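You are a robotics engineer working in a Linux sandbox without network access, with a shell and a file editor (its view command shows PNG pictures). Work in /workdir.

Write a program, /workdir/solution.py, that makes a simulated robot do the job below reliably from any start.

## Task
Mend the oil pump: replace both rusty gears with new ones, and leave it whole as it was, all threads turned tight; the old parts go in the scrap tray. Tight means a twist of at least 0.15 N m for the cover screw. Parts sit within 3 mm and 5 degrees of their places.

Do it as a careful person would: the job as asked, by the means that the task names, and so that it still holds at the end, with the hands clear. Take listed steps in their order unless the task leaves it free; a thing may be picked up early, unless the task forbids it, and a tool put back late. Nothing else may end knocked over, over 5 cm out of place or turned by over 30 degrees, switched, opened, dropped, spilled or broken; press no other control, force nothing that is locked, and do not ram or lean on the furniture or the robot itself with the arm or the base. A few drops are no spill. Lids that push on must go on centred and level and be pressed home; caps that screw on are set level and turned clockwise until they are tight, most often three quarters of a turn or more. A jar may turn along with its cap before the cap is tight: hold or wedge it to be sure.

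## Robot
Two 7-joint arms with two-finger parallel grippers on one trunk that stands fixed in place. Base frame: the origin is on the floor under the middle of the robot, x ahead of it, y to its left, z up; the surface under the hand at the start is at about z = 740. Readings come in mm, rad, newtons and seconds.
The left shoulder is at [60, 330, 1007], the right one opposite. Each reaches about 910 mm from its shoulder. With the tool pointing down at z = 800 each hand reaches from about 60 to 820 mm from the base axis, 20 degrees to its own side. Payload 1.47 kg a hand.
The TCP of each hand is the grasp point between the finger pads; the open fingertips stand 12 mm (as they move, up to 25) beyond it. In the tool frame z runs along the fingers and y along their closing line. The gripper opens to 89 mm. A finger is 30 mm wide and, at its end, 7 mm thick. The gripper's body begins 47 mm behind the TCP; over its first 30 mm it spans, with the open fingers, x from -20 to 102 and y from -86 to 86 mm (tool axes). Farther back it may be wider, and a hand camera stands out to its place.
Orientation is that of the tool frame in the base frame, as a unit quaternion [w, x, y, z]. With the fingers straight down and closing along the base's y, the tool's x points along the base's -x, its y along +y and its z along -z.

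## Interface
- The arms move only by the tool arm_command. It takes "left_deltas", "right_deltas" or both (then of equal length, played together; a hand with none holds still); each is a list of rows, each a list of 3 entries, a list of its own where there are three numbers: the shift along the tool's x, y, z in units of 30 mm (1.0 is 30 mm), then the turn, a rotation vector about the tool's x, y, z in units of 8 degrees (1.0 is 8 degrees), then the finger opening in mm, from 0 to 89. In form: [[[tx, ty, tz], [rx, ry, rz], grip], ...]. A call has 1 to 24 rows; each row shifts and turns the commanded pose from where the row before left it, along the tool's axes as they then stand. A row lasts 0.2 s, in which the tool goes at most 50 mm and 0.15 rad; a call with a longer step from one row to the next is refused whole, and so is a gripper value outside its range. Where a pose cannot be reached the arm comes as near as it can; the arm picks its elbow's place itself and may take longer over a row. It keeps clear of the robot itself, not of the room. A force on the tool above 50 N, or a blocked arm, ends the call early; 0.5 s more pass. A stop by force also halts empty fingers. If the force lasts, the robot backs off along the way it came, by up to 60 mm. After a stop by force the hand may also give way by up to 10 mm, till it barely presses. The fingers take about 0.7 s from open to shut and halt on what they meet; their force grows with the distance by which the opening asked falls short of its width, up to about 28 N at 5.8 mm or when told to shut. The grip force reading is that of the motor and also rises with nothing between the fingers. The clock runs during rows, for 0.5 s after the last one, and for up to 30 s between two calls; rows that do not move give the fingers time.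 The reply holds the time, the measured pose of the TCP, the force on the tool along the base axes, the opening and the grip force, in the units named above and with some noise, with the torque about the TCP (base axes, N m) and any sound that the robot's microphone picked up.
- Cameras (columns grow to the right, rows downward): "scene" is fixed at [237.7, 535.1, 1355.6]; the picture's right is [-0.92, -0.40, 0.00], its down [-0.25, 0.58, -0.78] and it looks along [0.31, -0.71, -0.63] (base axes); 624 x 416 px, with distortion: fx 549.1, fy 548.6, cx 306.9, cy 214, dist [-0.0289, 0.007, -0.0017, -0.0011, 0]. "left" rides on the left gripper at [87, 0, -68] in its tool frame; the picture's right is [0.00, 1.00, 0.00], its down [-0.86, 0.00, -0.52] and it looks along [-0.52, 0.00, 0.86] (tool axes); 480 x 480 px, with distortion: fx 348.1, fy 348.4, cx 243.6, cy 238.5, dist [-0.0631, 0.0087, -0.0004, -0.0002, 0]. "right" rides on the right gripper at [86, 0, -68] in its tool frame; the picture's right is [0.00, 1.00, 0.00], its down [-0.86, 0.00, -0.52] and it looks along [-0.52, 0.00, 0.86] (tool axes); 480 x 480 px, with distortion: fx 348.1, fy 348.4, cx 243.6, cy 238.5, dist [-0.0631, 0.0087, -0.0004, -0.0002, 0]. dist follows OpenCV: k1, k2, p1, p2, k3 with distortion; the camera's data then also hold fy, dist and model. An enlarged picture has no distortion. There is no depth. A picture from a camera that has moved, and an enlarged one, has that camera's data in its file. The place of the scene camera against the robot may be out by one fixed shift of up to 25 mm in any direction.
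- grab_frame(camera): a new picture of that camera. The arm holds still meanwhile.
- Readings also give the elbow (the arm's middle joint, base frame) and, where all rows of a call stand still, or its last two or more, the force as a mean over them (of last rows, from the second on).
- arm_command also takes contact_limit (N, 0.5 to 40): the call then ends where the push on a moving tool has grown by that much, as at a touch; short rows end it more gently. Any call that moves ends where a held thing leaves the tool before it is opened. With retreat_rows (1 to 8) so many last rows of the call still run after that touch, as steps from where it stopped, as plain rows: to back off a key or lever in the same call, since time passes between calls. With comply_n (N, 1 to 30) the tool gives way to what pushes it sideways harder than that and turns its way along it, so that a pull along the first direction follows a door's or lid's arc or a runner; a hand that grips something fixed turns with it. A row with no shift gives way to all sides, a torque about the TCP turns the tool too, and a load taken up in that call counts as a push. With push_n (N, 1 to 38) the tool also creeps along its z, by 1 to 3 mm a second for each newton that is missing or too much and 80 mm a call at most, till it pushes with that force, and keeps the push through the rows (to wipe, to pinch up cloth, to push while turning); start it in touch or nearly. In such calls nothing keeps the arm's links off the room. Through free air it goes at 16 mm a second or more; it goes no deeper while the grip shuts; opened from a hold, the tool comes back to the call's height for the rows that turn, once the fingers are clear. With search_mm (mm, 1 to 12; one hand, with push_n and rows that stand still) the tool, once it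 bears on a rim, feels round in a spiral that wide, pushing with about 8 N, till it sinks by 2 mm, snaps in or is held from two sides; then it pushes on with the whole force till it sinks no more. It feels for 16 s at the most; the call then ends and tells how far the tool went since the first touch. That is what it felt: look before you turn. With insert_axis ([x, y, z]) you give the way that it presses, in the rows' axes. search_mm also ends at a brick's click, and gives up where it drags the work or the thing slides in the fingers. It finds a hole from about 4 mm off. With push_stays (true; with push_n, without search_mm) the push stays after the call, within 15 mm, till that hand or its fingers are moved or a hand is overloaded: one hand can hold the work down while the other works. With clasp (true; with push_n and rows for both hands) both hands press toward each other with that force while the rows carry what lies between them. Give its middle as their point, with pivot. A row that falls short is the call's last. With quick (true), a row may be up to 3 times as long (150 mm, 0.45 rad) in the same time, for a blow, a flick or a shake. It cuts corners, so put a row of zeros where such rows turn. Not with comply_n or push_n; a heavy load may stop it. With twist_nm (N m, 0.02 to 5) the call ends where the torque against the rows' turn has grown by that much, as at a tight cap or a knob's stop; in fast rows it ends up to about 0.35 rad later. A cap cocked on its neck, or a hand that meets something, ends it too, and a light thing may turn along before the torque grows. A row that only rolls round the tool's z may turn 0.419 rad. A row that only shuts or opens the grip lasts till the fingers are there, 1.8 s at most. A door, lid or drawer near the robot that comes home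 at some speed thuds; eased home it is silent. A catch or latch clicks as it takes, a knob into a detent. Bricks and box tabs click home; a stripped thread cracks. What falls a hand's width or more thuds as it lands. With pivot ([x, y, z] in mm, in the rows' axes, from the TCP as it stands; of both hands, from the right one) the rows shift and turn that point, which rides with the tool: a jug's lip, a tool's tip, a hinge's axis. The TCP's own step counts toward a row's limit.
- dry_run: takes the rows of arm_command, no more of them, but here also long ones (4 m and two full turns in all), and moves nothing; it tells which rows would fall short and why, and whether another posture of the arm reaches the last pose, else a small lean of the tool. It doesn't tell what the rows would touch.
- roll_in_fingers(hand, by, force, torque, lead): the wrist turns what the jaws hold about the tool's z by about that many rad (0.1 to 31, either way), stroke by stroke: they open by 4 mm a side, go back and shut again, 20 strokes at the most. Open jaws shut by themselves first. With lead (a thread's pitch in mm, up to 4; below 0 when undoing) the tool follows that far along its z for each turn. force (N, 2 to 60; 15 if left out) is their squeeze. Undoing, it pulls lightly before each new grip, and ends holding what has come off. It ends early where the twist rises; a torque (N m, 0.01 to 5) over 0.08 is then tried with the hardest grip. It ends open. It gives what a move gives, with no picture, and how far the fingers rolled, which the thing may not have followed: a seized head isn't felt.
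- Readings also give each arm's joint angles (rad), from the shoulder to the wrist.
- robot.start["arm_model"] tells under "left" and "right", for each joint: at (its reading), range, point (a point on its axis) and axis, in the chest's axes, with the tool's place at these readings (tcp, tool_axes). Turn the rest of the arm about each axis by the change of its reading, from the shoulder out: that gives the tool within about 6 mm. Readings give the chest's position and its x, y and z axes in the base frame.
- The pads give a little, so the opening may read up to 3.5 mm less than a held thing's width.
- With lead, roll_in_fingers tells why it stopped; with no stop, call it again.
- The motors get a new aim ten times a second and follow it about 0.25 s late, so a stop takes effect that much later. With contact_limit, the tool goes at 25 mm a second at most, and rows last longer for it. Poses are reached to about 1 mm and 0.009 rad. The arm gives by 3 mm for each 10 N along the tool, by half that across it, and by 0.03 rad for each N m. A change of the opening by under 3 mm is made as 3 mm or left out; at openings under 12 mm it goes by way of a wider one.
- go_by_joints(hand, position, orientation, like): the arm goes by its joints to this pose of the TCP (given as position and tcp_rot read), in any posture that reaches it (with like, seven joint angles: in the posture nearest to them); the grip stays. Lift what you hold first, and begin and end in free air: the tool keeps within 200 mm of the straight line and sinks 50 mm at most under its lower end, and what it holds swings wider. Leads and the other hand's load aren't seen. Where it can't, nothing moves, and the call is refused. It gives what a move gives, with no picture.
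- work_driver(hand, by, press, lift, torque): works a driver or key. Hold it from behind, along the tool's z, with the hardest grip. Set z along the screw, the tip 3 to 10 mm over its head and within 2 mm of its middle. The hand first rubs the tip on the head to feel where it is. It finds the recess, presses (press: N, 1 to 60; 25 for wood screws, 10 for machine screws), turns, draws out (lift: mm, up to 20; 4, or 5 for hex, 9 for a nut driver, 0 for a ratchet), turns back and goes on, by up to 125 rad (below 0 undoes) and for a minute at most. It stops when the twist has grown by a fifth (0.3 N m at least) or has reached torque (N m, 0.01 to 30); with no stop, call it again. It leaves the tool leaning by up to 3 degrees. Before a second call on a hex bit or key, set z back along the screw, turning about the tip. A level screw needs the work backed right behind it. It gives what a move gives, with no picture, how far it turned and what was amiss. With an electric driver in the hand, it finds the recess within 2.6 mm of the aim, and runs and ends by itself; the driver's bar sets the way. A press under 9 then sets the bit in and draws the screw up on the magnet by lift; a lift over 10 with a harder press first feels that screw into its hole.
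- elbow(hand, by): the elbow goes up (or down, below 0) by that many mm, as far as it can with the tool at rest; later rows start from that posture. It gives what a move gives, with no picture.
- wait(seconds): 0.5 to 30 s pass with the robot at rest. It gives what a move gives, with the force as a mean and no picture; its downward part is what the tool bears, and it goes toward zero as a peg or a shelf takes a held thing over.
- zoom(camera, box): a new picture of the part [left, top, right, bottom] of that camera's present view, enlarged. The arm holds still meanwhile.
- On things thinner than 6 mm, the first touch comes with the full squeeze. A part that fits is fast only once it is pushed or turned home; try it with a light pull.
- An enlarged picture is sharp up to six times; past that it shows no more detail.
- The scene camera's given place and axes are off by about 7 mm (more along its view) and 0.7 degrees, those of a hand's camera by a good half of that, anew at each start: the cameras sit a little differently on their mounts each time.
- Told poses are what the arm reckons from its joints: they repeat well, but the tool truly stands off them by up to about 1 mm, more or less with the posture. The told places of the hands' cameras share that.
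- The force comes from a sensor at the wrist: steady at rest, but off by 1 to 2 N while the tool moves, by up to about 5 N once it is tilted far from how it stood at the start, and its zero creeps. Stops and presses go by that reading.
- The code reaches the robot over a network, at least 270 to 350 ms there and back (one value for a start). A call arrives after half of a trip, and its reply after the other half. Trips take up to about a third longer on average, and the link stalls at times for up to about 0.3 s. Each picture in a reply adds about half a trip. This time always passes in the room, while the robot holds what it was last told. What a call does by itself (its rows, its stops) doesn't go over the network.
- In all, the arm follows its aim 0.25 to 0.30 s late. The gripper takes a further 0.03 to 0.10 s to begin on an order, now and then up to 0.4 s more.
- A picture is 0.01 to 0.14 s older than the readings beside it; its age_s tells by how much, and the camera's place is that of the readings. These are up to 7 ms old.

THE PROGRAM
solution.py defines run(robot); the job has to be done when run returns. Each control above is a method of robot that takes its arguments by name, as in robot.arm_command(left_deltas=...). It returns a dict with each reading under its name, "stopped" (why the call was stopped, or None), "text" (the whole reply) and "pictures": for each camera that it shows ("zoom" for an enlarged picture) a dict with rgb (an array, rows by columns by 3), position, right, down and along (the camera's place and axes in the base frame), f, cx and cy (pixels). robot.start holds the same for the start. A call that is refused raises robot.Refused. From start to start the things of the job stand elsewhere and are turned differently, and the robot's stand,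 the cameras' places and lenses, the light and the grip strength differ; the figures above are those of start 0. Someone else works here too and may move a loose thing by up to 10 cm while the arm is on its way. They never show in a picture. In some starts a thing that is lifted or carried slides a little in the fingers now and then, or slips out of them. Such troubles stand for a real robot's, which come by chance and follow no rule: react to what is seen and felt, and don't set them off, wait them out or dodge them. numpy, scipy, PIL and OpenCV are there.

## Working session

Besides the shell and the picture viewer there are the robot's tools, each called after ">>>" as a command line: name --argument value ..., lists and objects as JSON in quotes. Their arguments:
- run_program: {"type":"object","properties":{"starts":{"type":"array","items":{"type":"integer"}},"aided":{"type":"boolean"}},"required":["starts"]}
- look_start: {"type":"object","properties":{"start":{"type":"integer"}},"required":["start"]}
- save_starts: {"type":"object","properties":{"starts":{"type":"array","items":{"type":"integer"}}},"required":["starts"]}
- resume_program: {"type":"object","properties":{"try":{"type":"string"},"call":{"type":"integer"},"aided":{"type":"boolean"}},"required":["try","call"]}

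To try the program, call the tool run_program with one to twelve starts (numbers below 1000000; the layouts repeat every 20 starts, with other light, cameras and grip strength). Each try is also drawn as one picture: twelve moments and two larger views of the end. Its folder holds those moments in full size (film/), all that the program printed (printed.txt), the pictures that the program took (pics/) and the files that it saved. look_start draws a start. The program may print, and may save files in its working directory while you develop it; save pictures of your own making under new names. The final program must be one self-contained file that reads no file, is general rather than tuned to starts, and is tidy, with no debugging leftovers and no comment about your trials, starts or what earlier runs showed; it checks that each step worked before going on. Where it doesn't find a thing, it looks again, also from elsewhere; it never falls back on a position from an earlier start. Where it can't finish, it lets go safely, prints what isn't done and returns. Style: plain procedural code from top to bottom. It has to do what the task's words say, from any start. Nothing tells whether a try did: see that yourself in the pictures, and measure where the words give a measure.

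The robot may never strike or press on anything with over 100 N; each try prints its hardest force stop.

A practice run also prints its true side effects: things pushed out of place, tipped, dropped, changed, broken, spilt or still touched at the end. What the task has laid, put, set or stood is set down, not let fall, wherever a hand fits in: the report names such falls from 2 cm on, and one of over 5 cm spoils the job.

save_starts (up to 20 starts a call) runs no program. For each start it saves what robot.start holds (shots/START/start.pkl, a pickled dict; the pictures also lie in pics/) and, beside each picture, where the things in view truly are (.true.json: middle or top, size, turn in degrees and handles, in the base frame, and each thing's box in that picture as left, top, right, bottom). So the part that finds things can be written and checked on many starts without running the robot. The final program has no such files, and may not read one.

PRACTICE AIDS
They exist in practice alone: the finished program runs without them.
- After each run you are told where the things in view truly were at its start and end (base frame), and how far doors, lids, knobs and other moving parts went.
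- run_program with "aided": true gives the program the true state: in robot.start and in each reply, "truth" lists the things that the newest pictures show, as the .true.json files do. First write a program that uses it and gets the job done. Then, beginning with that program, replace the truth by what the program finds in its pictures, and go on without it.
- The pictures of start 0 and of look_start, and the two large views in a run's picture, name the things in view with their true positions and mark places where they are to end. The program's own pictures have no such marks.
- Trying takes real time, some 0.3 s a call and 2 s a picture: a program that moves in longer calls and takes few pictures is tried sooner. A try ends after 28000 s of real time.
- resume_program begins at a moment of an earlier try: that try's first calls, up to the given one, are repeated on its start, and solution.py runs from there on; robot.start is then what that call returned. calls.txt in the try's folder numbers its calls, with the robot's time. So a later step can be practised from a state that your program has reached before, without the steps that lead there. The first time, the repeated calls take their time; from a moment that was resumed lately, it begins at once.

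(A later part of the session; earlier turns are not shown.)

>>> run_program --starts '[60,75,43,52,54,56,57,59]' --aided true

```text
start 60: the program ran to its end; ended at 1080 s after 473 calls; force stops 0; side effects: none; picture: runs/032_start60/film.png
truly, at the start (base frame, mm): new gear middle [491.0, 53.0, 757.0], turned 1.0 degrees; new gear middle [620.0, -143.0, 757.0], turned -28.0 degrees; wear plate middle [500.0, -70.0, 799.0], turned -90.0 degrees; pump cover middle [500.0, -70.0, 817.0], turned -90.0 degrees; cover screw middle [500.0, -26.0, 806.0], turned -90.0 degrees; cover screw middle [500.0, -114.0, 806.0], turned -90.0 degrees; scrap tray top [500.0, 144.0, 744.0], turned -95.0 degrees; hex key middle [363.0, -157.0, 788.0], turned -116.0 degrees; scrap tray middle [500.0, 144.0, 755.0], turned -95.0 degrees; copper bearing shell middle [478.0, 340.0, 760.0], turned 180.0 degrees; silver bearing shell middle [522.0, 340.0, 760.0], turned 180.0 degrees; rod flange nut middle [390.0, 360.0, 746.0], turned -73.0 degrees; shell board middle [500.0, 375.0, 751.0], turned -180.0 degrees; key block middle [363.0, -156.0, 760.0], turned -116.0 degrees; short wrist pin middle [500.0, 415.0, 757.0], turned -90.0 degrees; gear block middle [490.0, -245.0, 755.0], turned -90.0 degrees
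truly, at the end (base frame, mm): new gear middle [500.0, -55.0, 788.0], turned -162.0 degrees; new gear middle [500.0, -85.0, 788.0], turned -72.0 degrees; wear plate middle [500.0, -69.0, 799.0], turned -90.0 degrees; pump cover middle [500.0, -70.0, 817.0], turned -90.0 degrees; cover screw middle [500.0, -26.0, 806.0], turned 1.0 degrees; cover screw middle [500.0, -114.0, 806.0], turned 129.0 degrees; rusty gear middle [516.0, 119.0, 768.0], turned -90.0 degrees; rusty gear middle [487.0, 173.0, 768.0], turned -50.0 degrees; scrap tray top [500.0, 144.0, 744.0], turned -95.0 degrees; rod flange nut middle [390.0, 420.0, 746.0], turned -90.0 degrees; rod flange nut middle [390.0, 360.0, 746.0], turned -73.0 degrees; hex key middle [363.0, -156.0, 788.0], turned -116.0 degrees; copper bearing shell middle [478.0, 340.0, 760.0], turned 180.0 degrees; short wrist pin middle [500.0, 415.0, 757.0], turned -90.0 degrees; shell board middle [500.0, 375.0, 751.0], turned -180.0 degrees; silver bearing shell middle [522.0, 340.0, 760.0], turned 180.0 degrees
 [ 499.8 -115.   895.7] F [-0.3 -0.7  2.3] T 0.01
 969.5 #440    next_bite True [ 499.9 -114.9  894.9] F [-0.1 -0.3  1.9] T 0.00
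 979.6 #442    next_bite True [ 500.  -114.8  894.1] F [-1.4 -0.4  2.1] T 0.00
 989.6 #444    next_bite True [ 500.  -114.8  893.4] F [-0.2 -0.6  2.1] T 0.01
 999.6 #446    next_bite True [ 499.9 -114.7  892.6] F [-1.1 -0.6  2.2] T 0.01
1009.7 #448    next_bite True [ 500.  -114.8  891.6] F [-1.1 -0.3  2.2] T 0.01
1019.8 #450    next_bite True [ 500.1 -114.7  890.9] F [-1.2 -0.2  2.4] T 0.00
1029.8 #452    next_bite True [ 500.1 -114.8  889.9] F [-1.2 -0.8  2.5] T 0.02
1039.9 #454    next_bite True [ 499.9 -114.8  889.4] F [-0.9 -0.4  2.4] T -0.01
1041.2 #455    STOP stopped in row 3 (right hand): the torque grew by the amount asked; the commanded pose is now the measured one
1043.5 #457    snug True T 0.34 roll 246 w 15.6
1044.5 #458    unwind from 0.34 roll 245.7 w 15.6 to 0.01 roll 254.2 calls 1
1050.1 #463    measure_hold  KEY pic [85, 86] share 0.79 [500.3, -115.4, 856.1] yaw 145.3 tilt 0.6 n [-0.23, -0.09, 0.03, 0.08, -0.09, -0.06]  0.3s
1050.1 #463         truth [('hex key', [500.0, -115.0, 898.0], 146.0, 0), ('cover screw', [500.0, -114.0, 806.0], 129.0, 0)]
1050.1 #463    measure_pump  PUMP_COVERED pic [85] share 0.72 [500.3, -70.3, 740.0] yaw -90.4 tilt 0.0 n   0.0s
1050.1 #463         truth [('new gear', [500.0, -85.0, 788.0], -72.0, 0), ('new gear', [500.0, -55.0, 788.0], -162.0, 0)]
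1050.1 #463    sight_screw  HEAD pic [86] share 0.89 [500.1, -114.6, 826.9] yaw 0.0 tilt 0.0 n   7.1s
1050.1 #463         truth [('cover screw', [500.0, -114.0, 806.0], 129.0, 0), ('pump cover', [500.0, -70.0, 817.0], -90.0, 0)]
1050.1 #463    sight_screw rise 0.3 roll 315 hold [-0.2  0.1 68.3]
1050.1 #463 == step 24 stow_key () real 1882
1061.5 #467    measure_hold  KEY pic [87] share 0.75 [362.7, -157.9, 794.2] yaw -115.9 tilt 0.3 n [-0.05, -0.06, -0.17, 0.0, -0.1, 0.13]  0.1s
1061.5 #467         truth [('key block', [363.0, -157.0, 760.0], -116.0, 0), ('hex key', [363.0, -158.0, 836.0], -115.0, 0)]
1061.5 #467    measure_loose key block KEY_BLOCK pic [87] share 0.81 [362.9, -156.4, 740.1] yaw -116.3 tilt 0.0 n   0.0s
1061.5 #467         truth [('key block', [363.0, -157.0, 760.0], -116.0, 0), ('hex key', [363.0, -158.0, 836.0], -115.0, 0)]
1068.2 #469    press_home key calls 2 off [0.  0.1 0.7] tip [ 0.1 -0.2  0.7] lean 0.5 F [-0.7 -0.4  0.9]
1069.4 #470 == step 25 clear_hands () real 1903
The pump is mended.
1080.3 #473 END real 1912

start 75: the program ran to its end; ended at 1057 s after 482 calls; force stops 0; side effects: none; picture: runs/032_start75/film.png
truly, at the start (base frame, mm): new gear middle [747.0, -223.0, 764.0], turned 90.0 degrees; new gear middle [742.0, -100.0, 758.0], turned 99.0 degrees; wear plate middle [650.0, 30.0, 799.0], turned -90.0 degrees; pump cover middle [650.0, 30.0, 817.0], turned -90.0 degrees; cover screw middle [650.0, 74.0, 806.0], turned -90.0 degrees; cover screw middle [650.0, -14.0, 806.0], turned -90.0 degrees; scrap tray top [698.0, 214.0, 744.0], turned -61.0 degrees; hex key middle [503.0, -83.0, 788.0], turned -93.0 degrees; key block middle [503.0, -83.0, 760.0], turned -93.0 degrees; scrap tray middle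 [698.0, 214.0, 755.0], turned -61.0 degrees; gear block middle [660.0, -125.0, 755.0], turned -84.0 degrees; rod flange nut middle [540.0, 460.0, 746.0], turned -73.0 degrees; copper bearing shell middle [628.0, 440.0, 760.0], turned 180.0 degrees
truly, at the end (base frame, mm): wear plate middle [650.0, 30.0, 799.0], turned -90.0 degrees; pump cover middle [650.0, 30.0, 817.0], turned -90.0 degrees; cover screw middle [650.0, 75.0, 814.0], turned 96.0 degrees; cover screw middle [650.0, -14.0, 814.0], turned 140.0 degrees; rusty gear middle [702.0, 245.0, 768.0], turned -59.0 degrees; rusty gear middle [693.0, 184.0, 768.0], turned -73.0 degrees; scrap tray top [698.0, 214.0, 744.0], turned -61.0 degrees; rod flange nut middle [540.0, 460.0, 746.0], turned -73.0 degrees
w -89.5 tilt 0.2 n   17.3s
 964.8 #435         truth [('wear plate', [651.0, 30.0, 799.0], -89.0, 0), ('new gear', [650.0, 45.0, 788.0], -53.0, 0)]
 964.8 #435 == step 20 fit_lid ('cover',) real 1734
 969.3 #438    measure_loose cover COVER pic [88] share 0.67 [544.7, 240.8, 739.5] yaw -59.9 tilt 0.0 n   0.0s
 969.3 #438         truth [('pump cover', [545.0, 240.0, 755.0], -60.0, 0), ('cover screw', [522.0, 278.0, 760.0], 119.0, 0)]
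 976.7 #441    take cover by left opening 70 w 53.9 lean 0 hold [ 0.3 -0.  25.7]
 980.2 #442    INJECT ('cover', 'put_in')
Setback: the cover has left the fingers.
 985.1 #444    STOP stopped in row 3 (left hand): the held thing left the tool; the commanded pose is now the measured one
Setback: the left hand did not get to its goal (stopped in row 3 (left hand): the held thing left the tool; the commanded pose is now the measured one).
 994.7 #450    fell_on_something cover COVER pic [89, 90] share 0.74 [650.2, 30.6, 801.9] yaw -90.6 tilt 0.5 n   9.5s
 994.7 #450         truth [('wear plate', [650.0, 30.0, 799.0], -90.0, 0), ('pump cover', [650.0, 30.0, 817.0], -90.0, 0)]
 999.1 #453    measure_loose cover COVER pic [91] share 0.76 [650.0, 30.4, 801.8] yaw -90.5 tilt 0.5 n   0.0s
 999.1 #453         truth [('wear plate', [650.0, 30.0, 799.0], -90.0, 0), ('pump cover', [650.0, 30.0, 817.0], -90.0, 0)]
Setback: could not take the cover: it did not come up.
1021.4 #465    fell_on_something cover COVER pic [92, 93] share 0.71 [650.8, 30.5, 801.9] yaw -90.3 tilt 0.3 n   10.7s
1021.4 #465         truth [('wear plate', [650.0, 30.0, 799.0], -90.0, 0), ('pump cover', [651.0, 30.0, 817.0], -90.0, 0)]
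1029.9 #468    measure_loose cover COVER pic [94] share 0.74 [650.8, 30.1, 801.9] yaw -90.1 tilt 0.3 n   0.0s
1029.9 #468         truth [('wear plate', [650.0, 30.0, 799.0], -90.0, 0), ('pump cover', [651.0, 30.0, 817.0], -90.0, 0)]
Setback: could not take the cover: it did not come up.
1050.5 #481    fell_on_something cover COVER pic [95, 96] share 0.72 [650.6, 30.8, 802.2] yaw -90.4 tilt 0.5 n   9.5s
1050.5 #481         truth [('wear plate', [650.0, 30.0, 799.0], -90.0, 0), ('pump cover', [650.0, 30.0, 817.0], -90.0, 0)]
Setback: no hand has room to take the cover.
Setback: no hand has room to take the cover.
Setback: no hand has room to take the cover.
1050.5 #481 == step 21 clear_hands () real 1829
Not done: fit the cover; take the key again; tighten the first screw; tighten the second screw; put the key away.
1057.2 #482 END real 1834

start 43: the program ran to its end; ended at 980 s after 445 calls; force stops 0; side effects: none; picture: runs/032_start43/film.png
truly, at the start (base frame, mm): new gear middle [651.0, -213.0, 764.0], turned 143.0 degrees; new gear middle [506.0, -11.0, 764.0], turned 34.0 degrees; wear plate middle [600.0, 30.0, 799.0], turned -90.0 degrees; pump cover middle [600.0, 30.0, 817.0], turned -90.0 degrees; cover screw middle [600.0, 74.0, 806.0], turned -90.0 degrees; cover screw middle [600.0, -14.0, 806.0], turned -90.0 degrees; scrap tray top [527.0, 223.0, 744.0], turned -75.0 degrees; hex key middle [439.0, -176.0, 788.0], turned -86.0 degrees; key block middle [439.0, -176.0, 760.0], turned -86.0 degrees; scrap tray middle [527.0, 223.0, 755.0], turned -75.0 degrees; gear block middle [674.0, -121.0, 755.0], turned -74.0 degrees; copper bearing shell middle [578.0, 440.0, 760.0], turned 180.0 degrees; silver bearing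 shell middle [622.0, 440.0, 760.0], turned 180.0 degrees; shell board middle [600.0, 475.0, 751.0], turned -180.0 degrees
truly, at the end (base frame, mm): wear plate middle [600.0, 30.0, 799.0], turned -89.0 degrees; pump cover middle [600.0, 30.0, 817.0], turned -90.0 degrees; cover screw middle [600.0, 74.0, 806.0], turned 68.0 degrees; cover screw middle [600.0, -14.0, 806.0], turned 136.0 degrees; rusty gear middle [516.0, 194.0, 768.0], turned -90.0 degrees; rusty gear middle [538.0, 253.0, 768.0], turned -79.0 degrees; scrap tray top [527.0, 223.0, 744.0], turned -75.0 degrees; hex key middle [438.0, -175.0, 788.0], turned -85.0 degrees; rod flange nut middle [490.0, 460.0, 746.0], turned -73.0 degrees; rod flange nut middle [490.0, 520.0, 746.0], turned -90.0 degrees; key block middle [438.0, -175.0, 760.0], turned -86.0 degrees; scrap tray middle [527.0, 223.0, 755.0], turned -75.0 degrees
lean 0.0 F [0.3 0.5 0.8]
 859.5 #407    next_bite True [600.2 -13.4 897.5] F [-0.2  0.5  2.2] T 0.02
 869.7 #409    next_bite True [600.3 -13.7 896.6] F [0.  0.5 1.5] T 0.02
 879.7 #411    next_bite True [600.2 -14.1 895.8] F [-0.4  0.5  1.9] T 0.01
 889.7 #413    next_bite True [599.9 -13.5 894.9] F [-0.2  0.5  2.2] T 0.03
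 899.8 #415    next_bite True [600.2 -13.6 894.2] F [-0.3  0.6  2.2] T 0.02
 909.8 #417    next_bite True [599.9 -14.1 893.4] F [-0.8  0.2  2. ] T 0.03
 919.8 #419    next_bite True [599.8 -14.1 892.5] F [-0.9  0.5  2.5] T 0.03
 929.8 #421    next_bite True [600.  -13.9 891.8] F [-0.4  0.4  2.4] T 0.04
 939.8 #423    next_bite True [600.  -13.9 891. ] F [ 1.  -1.5  2.5] T 0.04
 941.1 #424    STOP stopped in row 3 (left hand): the torque grew by the amount asked; the commanded pose is now the measured one
 943.1 #426    snug True T 0.34 roll 252 w 15.5
 944.1 #427    unwind from 0.34 roll 251.7 w 15.5 to 0.03 roll 260.2 calls 1
 952.7 #434    measure_hold  KEY pic [64, 65] share 0.76 [599.0, -13.6, 854.4] yaw 87.9 tilt 0.4 n [0.59, -0.4, 0.19, 0.27, 0.28, -0.3]  0.3s
 952.7 #434         truth [('hex key', [599.0, -14.0, 898.0], 88.0, 0), ('cover screw', [600.0, -14.0, 806.0], 136.0, 0)]
 952.7 #434    measure_pump  PUMP_COVERED pic [64] share 0.82 [599.6, 30.5, 739.4] yaw -89.9 tilt 0.0 n   0.0s
 952.7 #434         truth [('new gear', [600.0, 45.0, 788.0], 161.0, 0), ('new gear', [600.0, 15.0, 788.0], 36.0, 0)]
 952.7 #434    sight_screw  HEAD pic [65] share 0.90 [599.8, -14.0, 826.0] yaw 0.0 tilt 0.0 n   10.4s
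 952.7 #434         truth [('cover screw', [600.0, -14.0, 806.0], 136.0, 0), ('pump cover', [600.0, 30.0, 817.0], -90.0, 0)]
 952.7 #434    sight_screw rise 0.1 roll 320 hold [-0.2 -0.7 70.4]
 952.7 #434 == step 24 stow_key () real 1839
 963.4 #439    measure_hold  KEY pic [66] share 0.84 [438.3, -174.0, 795.1] yaw -85.3 tilt 0.1 n [-0.04, -0.05, 0.09, 0.07, 0.02, 0.05]  0.1s
 963.4 #439         truth [('key block', [439.0, -175.0, 760.0], -86.0, 0), ('hex key', [439.0, -174.0, 838.0], -85.0, 0)]
 963.4 #439    measure_loose key block KEY_BLOCK pic [66] share 0.83 [438.4, -174.8, 738.8] yaw -85.4 tilt 0.0 n   0.0s
 963.4 #439         truth [('key block', [439.0, -175.0, 760.0], -86.0, 0), ('hex key', [439.0, -174.0, 838.0], -85.0, 0)]
 970.2 #441    press_home key calls 2 off [-0.6 -0.4 -0.6] tip [-0.6 -0.3 -0.6] lean 0.6 F [0.2 0.7 1. ]
 971.5 #442 == step 25 clear_hands () real 1861
The pump is mended.
 979.4 #445 END real 1867

start 52: the program ran to its end; ended at 1058 s after 473 calls; force stops 0; side effects: none; picture: runs/032_start52/film.png
truly, at the start (base frame, mm): new gear middle [584.0, 78.0, 764.0], turned 119.0 degrees; new gear middle [579.0, 9.0, 764.0], turned -105.0 degrees; wear plate middle [500.0, 80.0, 799.0], turned -90.0 degrees; pump cover middle [500.0, 80.0, 817.0], turned -90.0 degrees; cover screw middle [500.0, 124.0, 806.0], turned -90.0 degrees; cover screw middle [500.0, 36.0, 806.0], turned -90.0 degrees; scrap tray top [575.0, 230.0, 744.0], turned -82.0 degrees; silver bearing shell middle [522.0, 490.0, 760.0], turned 180.0 degrees; copper bearing shell middle [478.0, 490.0, 760.0], turned 180.0 degrees; hex key middle [353.0, -40.0, 788.0], turned -128.0 degrees; shell board middle [500.0, 525.0, 751.0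], turned -180.0 degrees; short wrist pin middle [500.0, 565.0, 757.0], turned -90.0 degrees; rod flange nut middle [390.0, 510.0, 746.0], turned -73.0 degrees; scrap tray middle [575.0, 230.0, 755.0], turned -82.0 degrees; rod flange nut middle [390.0, 570.0, 746.0], turned -90.0 degrees; key block middle [353.0, -40.0, 760.0], turned -128.0 degrees
truly, at the end (base frame, mm): wear plate middle [500.0, 79.0, 799.0], turned -89.0 degrees; pump cover middle [500.0, 79.0, 817.0], turned -90.0 degrees; cover screw middle [500.0, 124.0, 806.0], turned 132.0 degrees; cover screw middle [500.0, 36.0, 806.0], turned 137.0 degrees; rusty gear middle [589.0, 257.0, 768.0], turned -60.0 degrees; rusty gear middle [561.0, 205.0, 768.0], turned -72.0 degrees; scrap tray top [575.0, 230.0, 744.0], turned -82.0 degrees; rod flange nut middle [390.0, 510.0, 746.0], turned -73.0 degrees; copper bearing shell middle [478.0, 490.0, 760.0], turned 180.0 degrees; silver bearing shell middle [522.0, 490.0, 760.0], turned 180.0 degrees; shell board middle [500.0, 525.0, 751.0], turned -180.0 degrees
0.4 0.3 1. ] lean 0.0 F [0.2 1.2 0.7]
 932.1 #434    next_bite True [499.5  35.2 897.3] F [0.2 1.8 1.7] T 0.00
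 942.4 #436    next_bite True [499.5  35.  896.2] F [0.3 2.  2.6] T 0.00
 952.6 #438    next_bite True [499.4  34.8 895.4] F [-0.1  1.   2.8] T 0.00
 962.9 #440    next_bite True [499.4  35.1 894.7] F [-0.4  1.2  3. ] T 0.00
 973.1 #442    next_bite True [499.4  35.  893.9] F [0.9 2.3 2.9] T 0.00
 983.4 #444    next_bite True [499.2  34.9 893. ] F [0.5 0.4 2.4] T 0.00
 993.8 #446    next_bite True [499.3  35.  892.1] F [1.1 0.2 2.4] T 0.00
1004.2 #448    next_bite True [499.6  34.8 891.2] F [0.  0.7 2.4] T -0.01
1014.4 #450    next_bite True [499.2  34.7 890.5] F [0.2 0.4 2.7] T -0.01
1015.8 #451    STOP stopped in row 3 (left hand): the torque grew by the amount asked; the commanded pose is now the measured one
1018.2 #453    snug True T 0.37 roll 255 w 15.6
1019.3 #454    unwind from 0.37 roll 254.6 w 15.6 to -0.01 roll 263.6 calls 1
1027.9 #461    measure_hold  KEY pic [64, 65] share 0.73 [500.1, 35.4, 855.4] yaw 85.9 tilt 0.1 n [0.62, -0.07, 0.19, 0.07, 0.08, -0.07]  0.2s
1027.9 #461         truth [('hex key', [500.0, 35.0, 898.0], 86.0, 0), ('cover screw', [500.0, 36.0, 806.0], 137.0, 0)]
1027.9 #461    measure_pump  PUMP_COVERED pic [64] share 0.74 [500.0, 79.2, 739.9] yaw -90.4 tilt 0.0 n   0.0s
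1027.9 #461         truth [('new gear', [500.0, 65.0, 788.0], -144.0, 0), ('new gear', [500.0, 95.0, 788.0], -161.0, 0)]
1027.9 #461    sight_screw  HEAD pic [65] share 0.86 [499.6, 34.8, 825.7] yaw 0.0 tilt 0.0 n   10.7s
1027.9 #461         truth [('cover screw', [500.0, 36.0, 806.0], 137.0, 0), ('pump cover', [500.0, 79.0, 817.0], -90.0, 0)]
1027.9 #461    sight_screw rise -0.8 roll 322 hold [ 1.2 -0.2 69.4]
1027.9 #461 == step 24 stow_key () real 1845
1041.9 #467    measure_hold  KEY pic [66] share 0.77 [351.7, -40.0, 795.1] yaw -128.1 tilt 0.4 n [0.04, 0.04, -0.03, -0.05, -0.02, 0.02]  0.1s
1041.9 #467         truth [('key block', [351.0, -40.0, 760.0], -128.0, 0), ('hex key', [352.0, -40.0, 837.0], -128.0, 0)]
1041.9 #467    measure_loose key block KEY_BLOCK pic [66] share 0.77 [351.3, -40.1, 739.4] yaw -128.1 tilt 0.0 n   0.0s
1041.9 #467         truth [('key block', [351.0, -40.0, 760.0], -128.0, 0), ('hex key', [352.0, -40.0, 837.0], -128.0, 0)]
1048.6 #469    press_home key calls 2 off [ 0.1 -0.3  0.1] tip [ 0.2 -0.5  0.1] lean 0.0 F [0.  0.1 0.8]
1050.2 #470 == step 25 clear_hands () real 1870
The pump is mended.
1058.1 #473 END real 1876

start 54: the program ran to its end; ended at 1353 s after 744 calls; force stops 0; side effects: none; picture: runs/032_start54/film.png
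truly, at the start (base frame, mm): new gear middle [415.0, 70.0, 764.0], turned 180.0 degrees; new gear middle [604.0, -122.0, 764.0], turned 124.0 degrees; wear plate middle [500.0, 80.0, 799.0], turned -90.0 degrees; pump cover middle [500.0, 80.0, 817.0], turned -90.0 degrees; cover screw middle [500.0, 124.0, 806.0], turned -90.0 degrees; cover screw middle [500.0, 36.0, 806.0], turned -90.0 degrees; scrap tray top [415.0, 251.0, 744.0], turned 33.0 degrees; gear block middle [490.0, -95.0, 755.0], turned -90.0 degrees; hex key middle [316.0, -71.0, 788.0], turned -103.0 degrees; key block middle [316.0, -71.0, 760.0], turned -103.0 degrees; scrap tray middle [415.0, 251.0, 755.0], turned 33.0 degrees; leaflet middle [819.0, 101.0, 873.0], turned -90.0 degrees; copper bearing shell middle [478.0, 490.0, 760.0], turned 180.0 degrees; rod flange nut middle [390.0, 510.0, 746.0], turned -73.0 degrees; silver bearing shell middle [522.0, 490.0, 760.0], turned 180.0 degrees
truly, at the end (base frame, mm): new gear middle [415.0, 70.0, 764.0], turned 180.0 degrees; new gear middle [501.0, 65.0, 798.0], turned 77.0 degrees; wear plate middle [352.0, -158.0, 743.0], turned -30.0 degrees; pump cover middle [591.0, 276.0, 755.0], turned -60.0 degrees; cover screw middle [568.0, 315.0, 760.0], turned 60.0 degrees; cover screw middle [612.0, 238.0, 760.0], turned 114.0 degrees; rusty gear middle [426.0, 278.0, 768.0], turned -60.0 degrees; rusty gear middle [404.0, 221.0, 768.0], turned -72.0 degrees; scrap tray top [415.0, 251.0, 744.0], turned 33.0 degrees; rod flange nut middle [390.0, 510.0, 746.0], turned -73.0 degrees; copper bearing shell middle [478.0, 490.0, 760.0], turned 180.0 degrees; scrap tray middle [415.0, 251.0, 755.0], turned 33.0 degrees; rod flange nut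 middle [390.0, 570.0, 746.0], turned -90.0 degrees; silver bearing shell middle [522.0, 490.0, 760.0], turned 180.0 degrees; shell board middle [500.0, 525.0, 751.0], turned -180.0 degrees; short wrist pin middle [500.0, 565.0, 757.0], turned -90.0 degrees
 #661    match_gear  GEAR pic [107, 108] share 0.12 [385.0, 80.7, 758.4] yaw 78.4 tilt 90.0 n  [(0, 0.08), (44, 0.1), (90, 0.12), (124, 0.11), (180, 0.08), (90, 0.12)] 1.5s
1223.1 #661         truth [('new gear', [415.0, 70.0, 764.0], 180.0, 0), ('new gear', [501.0, 65.0, 798.0], 77.0, 147)]
Setback: the new gear 1 is not to be seen.
1252.8 #681    match_gear  GEAR pic [111, 112] share 0.08 [663.7, -23.5, 761.8] yaw 43.0 tilt 44.6 n  [(1, 0.08), (45, 0.08), (90, 0.08), (123, 0.07), (179, 0.06), (89, 0.06)] 1.3s
1252.8 #681         truth [('new gear', [501.0, 65.0, 798.0], 77.0, 147), ('gear block', [489.0, -95.0, 755.0], -90.0, 0)]
1268.0 #691    match_gear  GEAR pic [113, 114] share 0.13 [558.5, 159.7, 764.1] yaw 46.9 tilt 1.9 n  [(2, 0.13), (44, 0.12), (90, 0.11), (125, 0.11), (179, 0.08), (89, 0.11)] 1.4s
1268.0 #691         truth [('cover screw', [612.0, 238.0, 760.0], 114.0, 0), ('new gear', [501.0, 65.0, 798.0], 77.0, 147)]
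1283.2 #701    match_gear  GEAR pic [115, 116] share 0.16 [547.3, 160.8, 765.2] yaw 31.3 tilt 0.3 n  [(0, 0.16), (45, 0.13), (94, 0.15), (126, 0.13), (178, 0.14), (87, 0.15)] 1.4s
1283.2 #701         truth [('cover screw', [612.0, 238.0, 760.0], 114.0, 0), ('new gear', [501.0, 65.0, 798.0], 77.0, 147)]
Setback: the new gear 1 is not to be seen.
1313.3 #721    match_gear  GEAR pic [119, 120] share 0.15 [262.3, 232.2, 757.9] yaw -88.0 tilt 90.7 n  [(2, 0.08), (45, 0.1), (91, 0.15), (124, 0.1), (179, 0.07), (90, 0.12)] 1.3s
1313.3 #721         truth [('rusty gear', [404.0, 221.0, 768.0], -72.0, 0), ('scrap tray', [415.0, 251.0, 755.0], 33.0, 0)]
1329.5 #731    match_gear  GEAR pic [121, 122] share 0.15 [265.3, 155.8, 757.9] yaw -2.5 tilt 83.4 n  [(2, 0.1), (44, 0.09), (90, 0.14), (124, 0.1), (178, 0.05), (83, 0.15)] 1.5s
1329.5 #731         truth [('rusty gear', [404.0, 221.0, 768.0], -72.0, 0), ('new gear', [415.0, 70.0, 764.0], 180.0, 0)]
1345.7 #741    match_gear  GEAR pic [123, 124] share 0.15 [541.5, 162.3, 765.3] yaw 47.5 tilt 1.0 n  [(1, 0.15), (44, 0.11), (94, 0.15), (127, 0.13), (179, 0.14), (86, 0.13)] 1.5s
1345.7 #741         truth [('cover screw', [612.0, 238.0, 760.0], 114.0, 0), ('new gear', [501.0, 65.0, 798.0], 77.0, 147)]
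Setback: the new gear 1 is not to be seen.
1345.7 #741 == step 18 clear_hands () real 2288
Not done: fit the first new gear; fit the second new gear; fit the wear plate; fit the cover; take the key again; tighten the first screw; tighten the second screw; put the key away.
1353.2 #744 END real 2296

start 56: the program ran to its end; ended at 973 s after 495 calls; force stops 1, the hardest at 50 N; side effects: none; picture: runs/032_start56/film.png
truly, at the start (base frame, mm): new gear middle [419.0, -161.0, 764.0], turned 3.0 degrees; new gear middle [655.0, -297.0, 764.0], turned 159.0 degrees; wear plate middle [500.0, -70.0, 799.0], turned -90.0 degrees; pump cover middle [500.0, -70.0, 817.0], turned -90.0 degrees; cover screw middle [500.0, -26.0, 806.0], turned -90.0 degrees; cover screw middle [500.0, -114.0, 806.0], turned -90.0 degrees; scrap tray top [491.0, 88.0, 744.0], turned -117.0 degrees; hex key middle [310.0, -149.0, 788.0], turned -76.0 degrees; scrap tray middle [491.0, 88.0, 755.0], turned -117.0 degrees; key block middle [310.0, -149.0, 760.0], turned -76.0 degrees; copper bearing shell middle [478.0, 340.0, 760.0], turned 180.0 degrees; rod flange nut middle [390.0, 360.0, 746.0], turned -73.0 degrees; gear block middle [561.0, -258.0, 755.0], turned -64.0 degrees; silver bearing shell middle [522.0, 340.0, 760.0], turned 180.0 degrees; shell board middle [500.0, 375.0, 751.0], turned -180.0 degrees
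truly, at the end (base frame, mm): new gear middle [500.0, -85.0, 788.0], turned 37.0 degrees; new gear middle [500.0, -55.0, 788.0], turned -89.0 degrees; wear plate middle [500.0, -70.0, 799.0], turned -91.0 degrees; pump cover middle [501.0, -71.0, 817.0], turned -91.0 degrees; cover screw middle [500.0, -26.0, 814.0], turned 144.0 degrees; cover screw middle [500.0, -115.0, 814.0], turned 136.0 degrees; rusty gear middle [497.0, 58.0, 768.0], turned -90.0 degrees; rusty gear middle [487.0, 118.0, 768.0], turned -42.0 degrees; scrap tray top [491.0, 88.0, 744.0], turned -117.0 degrees; hex key middle [311.0, -150.0, 788.0], turned -76.0 degrees; copper bearing shell middle [478.0, 340.0, 760.0], turned 180.0 degrees; shell board middle [500.0, 375.0, 751.0], turned -180.0 degrees; silver bearing shell middle [522.0, 340.0, 760.0], turned 180.0 degrees; key block middle [311.0, -150.0, 760.0], turned -76.0 degrees
857.3 #426         truth [('new gear', [500.0, -85.0, 788.0], 37.0, 0), ('new gear', [500.0, -55.0, 788.0], -90.0, 0)]
 857.3 #426    put_in plate PLATE pic [79] share 0.76 [499.4, -70.1, 796.3] yaw -90.9 tilt 0.4 n   32.7s
 857.3 #426         truth [('wear plate', [500.0, -70.0, 799.0], -91.0, 180), ('new gear', [500.0, -85.0, 788.0], 37.0, 0)]
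 857.3 #426 == step 20 fit_lid ('cover',) real 1616
 864.1 #431    measure_loose cover COVER pic [80] share 0.69 [393.2, -252.3, 740.0] yaw -89.8 tilt 0.0 n   0.0s
 864.1 #431         truth [('pump cover', [394.0, -252.0, 755.0], -90.0, 0), ('cover screw', [393.0, -296.0, 760.0], 135.0, 0)]
 873.9 #436    take cover by right opening 70 w 54.0 lean 0 hold [ 0.2  0.  26.3]
 879.6 #439    INJECT ('cover', 'put_in')
Setback: the cover has left the fingers.
 897.9 #450    fell_on_something cover COVER pic [81, 82] share 0.76 [499.1, -69.9, 802.1] yaw -90.6 tilt 0.7 n   20.0s
 897.9 #450         truth [('wear plate', [500.0, -70.0, 799.0], -91.0, 180), ('pump cover', [500.0, -70.0, 817.0], -91.0, 0)]
 904.4 #455    measure_loose cover COVER pic [83] share 0.73 [499.2, -69.9, 802.5] yaw -90.7 tilt 0.7 n   0.0s
 904.4 #455         truth [('wear plate', [500.0, -70.0, 799.0], -91.0, 180), ('pump cover', [500.0, -70.0, 817.0], -91.0, 0)]
Setback: could not take the cover: it did not come up.
 928.7 #471    fell_on_something cover COVER pic [84, 85] share 0.75 [499.2, -70.1, 802.5] yaw -90.6 tilt 0.9 n   18.6s
 928.7 #471         truth [('wear plate', [500.0, -70.0, 799.0], -91.0, 180), ('pump cover', [500.0, -70.0, 817.0], -91.0, 0)]
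 939.9 #476    measure_loose cover COVER pic [86] share 0.80 [499.3, -70.1, 802.1] yaw -90.7 tilt 0.9 n   0.0s
 939.9 #476         truth [('wear plate', [500.0, -70.0, 799.0], -91.0, 180), ('pump cover', [500.0, -70.0, 817.0], -91.0, 0)]
Setback: could not take the cover: it did not come up.
 963.0 #492    fell_on_something cover COVER pic [87, 88] share 0.68 [499.2, -70.4, 802.9] yaw -90.9 tilt 1.0 n   11.7s
 963.0 #492         truth [('wear plate', [500.0, -70.0, 799.0], -91.0, 180), ('pump cover', [501.0, -71.0, 817.0], -91.0, 0)]
Setback: no hand has room to take the cover.
Setback: no hand has room to take the cover.
Setback: no hand has room to take the cover.
Setback: no hand has room to take the cover.
 963.0 #492 == step 21 clear_hands () real 1756
Not done: fit the cover; take the key again; tighten the first screw; tighten the second screw; put the key away.
 972.7 #495 END real 1763

start 57: the program ran to its end; ended at 1076 s after 472 calls; force stops 0; side effects: none; picture: runs/032_start57/film.png
truly, at the start (base frame, mm): new gear middle [496.0, -327.0, 764.0], turned -110.0 degrees; new gear middle [419.0, -121.0, 764.0], turned -47.0 degrees; wear plate middle [500.0, -70.0, 799.0], turned -90.0 degrees; pump cover middle [500.0, -70.0, 817.0], turned -90.0 degrees; cover screw middle [500.0, -26.0, 806.0], turned -90.0 degrees; cover screw middle [500.0, -114.0, 806.0], turned -90.0 degrees; scrap tray top [443.0, 136.0, 744.0], turned -118.0 degrees; scrap tray middle [443.0, 136.0, 755.0], turned -118.0 degrees; hex key middle [317.0, -305.0, 788.0], turned -91.0 degrees; gear block middle [490.0, -245.0, 755.0], turned -90.0 degrees; key block middle [317.0, -305.0, 760.0], turned -91.0 degrees; copper bearing shell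 middle [478.0, 340.0, 760.0], turned 180.0 degrees; silver bearing shell middle [522.0, 340.0, 760.0], turned 180.0 degrees; leaflet middle [750.0, -116.0, 873.0], turned -79.0 degrees; shell board middle [500.0, 375.0, 751.0], turned -180.0 degrees
truly, at the end (base frame, mm): new gear middle [500.0, -55.0, 788.0], turned -132.0 degrees; new gear middle [500.0, -85.0, 788.0], turned 7.0 degrees; wear plate middle [499.0, -70.0, 799.0], turned -90.0 degrees; pump cover middle [500.0, -69.0, 817.0], turned -90.0 degrees; cover screw middle [500.0, -26.0, 806.0], turned 67.0 degrees; cover screw middle [500.0, -114.0, 806.0], turned 69.0 degrees; rusty gear middle [440.0, 166.0, 768.0], turned -60.0 degrees; rusty gear middle [447.0, 106.0, 768.0], turned -46.0 degrees; scrap tray top [443.0, 136.0, 744.0], turned -118.0 degrees; hex key middle [317.0, -304.0, 788.0], turned -91.0 degrees; key block middle [316.0, -304.0, 760.0], turned -91.0 degrees; copper bearing shell middle [478.0, 340.0, 760.0], turned 180.0 degrees; shell board middle [500.0, 375.0, 751.0], turned -180.0 degrees; silver bearing shell middle [522.0, 340.0, 760.0], turned 180.0 degrees; gear block middle [490.0, -245.0, 755.0], turned -90.0 degrees
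n   0.0s
1021.6 #450         truth [('new gear', [500.0, -55.0, 788.0], -132.0, 0), ('new gear', [500.0, -85.0, 788.0], 7.0, 0)]
1021.6 #450    sight_screw  HEAD pic [80] share 0.90 [500.0, -113.4, 829.3] yaw 0.0 tilt 0.0 n   5.9s
1021.6 #450         truth [('cover screw', [500.0, -114.0, 808.0], -150.0, 0), ('pump cover', [500.0, -69.0, 817.0], -90.0, 0)]
1021.6 #450    sight_screw rise 2.5 roll 274 hold [ 0.5  0.3 80.9]
1028.4 #452    press_home key calls 2 off [ 0.7 -0.3 -1. ] tip [ 0.7 -0.1 -1. ] lean 0.0 F [ 0.4  0.3 -0.4]
1038.6 #454    next_bite True [ 500.6 -114.5  902.8] F [-0.7 -0.4  1.6] T 0.00
1048.8 #456    next_bite True [ 500.4 -114.6  902. ] F [-1.1 -0.5  2. ] T 0.00
1050.1 #457    STOP stopped in row 3 (right hand): the torque grew by the amount asked; the commanded pose is now the measured one
1052.2 #459    snug True T 0.36 roll 246 w 16.0
1053.4 #460    unwind from 0.36 roll 246.1 w 16.0 to -0.01 roll 255.1 calls 1
1059.2 #465    measure_hold  KEY pic [81, 82] share 0.87 [500.0, -113.0, 855.6] yaw -33.7 tilt 0.7 n [-0.1, -0.22, -0.04, 0.18, -0.11, -0.1]  0.2s
1059.2 #465         truth [('hex key', [500.0, -114.0, 898.0], -34.0, 1), ('cover screw', [500.0, -114.0, 806.0], 69.0, 0)]
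1059.2 #465    measure_pump  PUMP_COVERED pic [81] share 0.68 [500.3, -68.8, 740.1] yaw -90.5 tilt 0.0 n   0.0s
1059.2 #465         truth [('new gear', [500.0, -55.0, 788.0], -132.0, 0), ('new gear', [500.0, -85.0, 788.0], 7.0, 0)]
1059.2 #465    sight_screw  HEAD pic [82] share 0.91 [499.9, -113.4, 827.8] yaw -0.0 tilt 0.0 n   8.1s
1059.2 #465         truth [('cover screw', [500.0, -114.0, 806.0], 69.0, 0), ('pump cover', [500.0, -69.0, 817.0], -90.0, 0)]
1059.2 #465    sight_screw rise 1.0 roll 312 hold [ 0.4  0.  80.8]
1059.2 #465 == step 24 stow_key () real 1942
1064.8 #468    measure_hold  KEY pic [83] share 0.70 [317.7, -305.6, 794.5] yaw -91.4 tilt 0.3 n [-0.11, -0.06, 0.0, -0.0, -0.06, 0.07]  0.1s
1064.8 #468         truth [('key block', [316.0, -304.0, 760.0], -91.0, 0), ('hex key', [317.0, -306.0, 837.0], -91.0, 0)]
1064.8 #468    measure_loose key block KEY_BLOCK pic [83] share 0.75 [316.3, -303.4, 739.5] yaw -91.5 tilt 0.0 n   0.0s
1064.8 #468         truth [('key block', [316.0, -304.0, 760.0], -91.0, 0), ('hex key', [317.0, -306.0, 837.0], -91.0, 0)]
1071.6 #470    press_home key calls 2 off [ 0.5 -0.2  0.1] tip [ 0.8 -0.3  0.1] lean 0.5 F [0.1 0.4 0.3]
1072.8 #471 == step 25 clear_hands () real 1961
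The pump is mended.
1075.8 #472 END real 1963

start 59: the program ran to its end; ended at 1023 s after 432 calls; force stops 0; side effects: none; picture: runs/032_start59/film.png
truly, at the start (base frame, mm): new gear middle [682.0, -100.0, 764.0], turned -131.0 degrees; new gear middle [501.0, -11.0, 764.0], turned -162.0 degrees; wear plate middle [600.0, -20.0, 799.0], turned -90.0 degrees; pump cover middle [600.0, -20.0, 817.0], turned -90.0 degrees; cover screw middle [600.0, 24.0, 806.0], turned -90.0 degrees; cover screw middle [600.0, -64.0, 806.0], turned -90.0 degrees; scrap tray top [620.0, 202.0, 744.0], turned -102.0 degrees; hex key middle [458.0, -203.0, 788.0], turned -82.0 degrees; key block middle [458.0, -203.0, 760.0], turned -82.0 degrees; gear block middle [590.0, -195.0, 755.0], turned -90.0 degrees; scrap tray middle [620.0, 202.0, 755.0], turned -102.0 degrees; rod flange nut middle [490.0, 410.0, 746.0], turned -73.0 degrees; copper bearing shell middle [578.0, 390.0, 760.0], turned 180.0 degrees; silver bearing shell middle [622.0, 390.0, 760.0], turned 180.0 degrees; rod flange nut middle [490.0, 470.0, 746.0], turned -90.0 degrees; shell board middle [600.0, 425.0, 751.0], turned -180.0 degrees
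truly, at the end (base frame, mm): new gear middle [600.0, -5.0, 788.0], turned 162.0 degrees; new gear middle [600.0, -35.0, 788.0], turned 179.0 degrees; wear plate middle [600.0, -20.0, 799.0], turned -90.0 degrees; pump cover middle [600.0, -20.0, 817.0], turned -90.0 degrees; cover screw middle [600.0, 24.0, 806.0], turned 7.0 degrees; cover screw middle [600.0, -64.0, 806.0], turned 127.0 degrees; rusty gear middle [609.0, 230.0, 768.0], turned -59.0 degrees; rusty gear middle [632.0, 174.0, 768.0], turned -51.0 degrees; scrap tray top [620.0, 202.0, 744.0], turned -102.0 degrees; hex key middle [458.0, -204.0, 788.0], turned -82.0 degrees; rod flange nut middle [490.0, 410.0, 746.0], turned -73.0 degrees; rod flange nut middle [490.0, 470.0, 746.0], turned -90.0 degrees; key block middle [458.0, -204.0, 760.0], turned -82.0 degrees; copper bearing shell middle [578.0, 390.0, 760.0], turned 180.0 degrees
lt 0.0 n   6.4s
 924.5 #401         truth [('cover screw', [600.0, -64.0, 810.0], -83.0, 0), ('pump cover', [600.0, -20.0, 817.0], -90.0, 0)]
 924.5 #401    sight_screw rise 3.2 roll 282 hold [ 0.3 -0.1 81.3]
 931.5 #403    press_home key calls 2 off [0.  1.  1.8] tip [-0.1  1.1  1.8] lean 0.0 F [-0.4 -0.3  2.2]
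 941.6 #405    next_bite True [600.1 -65.  905.9] F [-0.3  1.7  2.8] T 0.01
 951.8 #407    next_bite True [600.2 -64.5 905.1] F [-0.1  0.7  2.5] T 0.00
 962.0 #409    next_bite True [600.1 -64.9 904.3] F [-0.3  0.8  2.1] T 0.00
 972.2 #411    next_bite True [600.1 -65.1 903.6] F [-0.1  1.6  3.2] T 0.00
 982.6 #413    next_bite True [600.2 -65.1 902.8] F [-0.2  0.9  1.5] T 0.00
 984.0 #414    STOP stopped in row 4 (right hand): the torque grew by the amount asked; the commanded pose is now the measured one
 986.2 #416    snug True T 0.35 roll 245 w 15.9
 987.3 #417    unwind from 0.35 roll 244.6 w 15.9 to 0.00 roll 253.0 calls 1
 993.1 #422    measure_hold  KEY pic [76, 77] share 0.87 [600.7, -65.3, 853.7] yaw 146.1 tilt 0.3 n [-0.1, -0.09, 0.21, 0.07, 0.02, -0.1]  0.2s
 993.1 #422         truth [('hex key', [601.0, -65.0, 896.0], 146.0, 1), ('cover screw', [600.0, -64.0, 806.0], 127.0, 0)]
 993.1 #422    measure_pump  PUMP_COVERED pic [76] share 0.69 [600.4, -20.6, 739.6] yaw -89.9 tilt 0.0 n   0.0s
 993.1 #422         truth [('new gear', [600.0, -35.0, 788.0], 179.0, 0), ('new gear', [600.0, -5.0, 788.0], 162.0, 0)]
 993.1 #422    sight_screw  HEAD pic [77] share 0.91 [600.4, -65.1, 825.3] yaw 0.0 tilt 0.0 n   7.2s
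 993.1 #422         truth [('cover screw', [600.0, -64.0, 806.0], 127.0, 0), ('pump cover', [600.0, -20.0, 817.0], -90.0, 0)]
 993.1 #422    sight_screw rise -0.8 roll 311 hold [ 0.2 -0.1 81.6]
 993.1 #422 == step 24 stow_key () real 1837
1003.8 #426    measure_hold  KEY pic [78] share 0.81 [457.3, -204.5, 797.1] yaw -81.9 tilt 0.2 n [-0.08, -0.05, 0.02, 0.01, -0.02, 0.14]  0.1s
1003.8 #426         truth [('key block', [458.0, -204.0, 760.0], -82.0, 0), ('hex key', [457.0, -204.0, 839.0], -82.0, 0)]
1003.8 #426    measure_loose key block KEY_BLOCK pic [78] share 0.80 [457.9, -203.3, 739.3] yaw -82.0 tilt 0.0 n   0.0s
1003.8 #426         truth [('key block', [458.0, -204.0, 760.0], -82.0, 0), ('hex key', [457.0, -204.0, 839.0], -82.0, 0)]
1010.9 #428    press_home key calls 2 off [ 0.2 -1.   0.1] tip [ 0.2 -0.9  0.1] lean 0.5 F [-0.2 -0.2  2.3]
1012.4 #429 == step 25 clear_hands () real 1859
The pump is mended.
1022.5 #432 END real 1868
```

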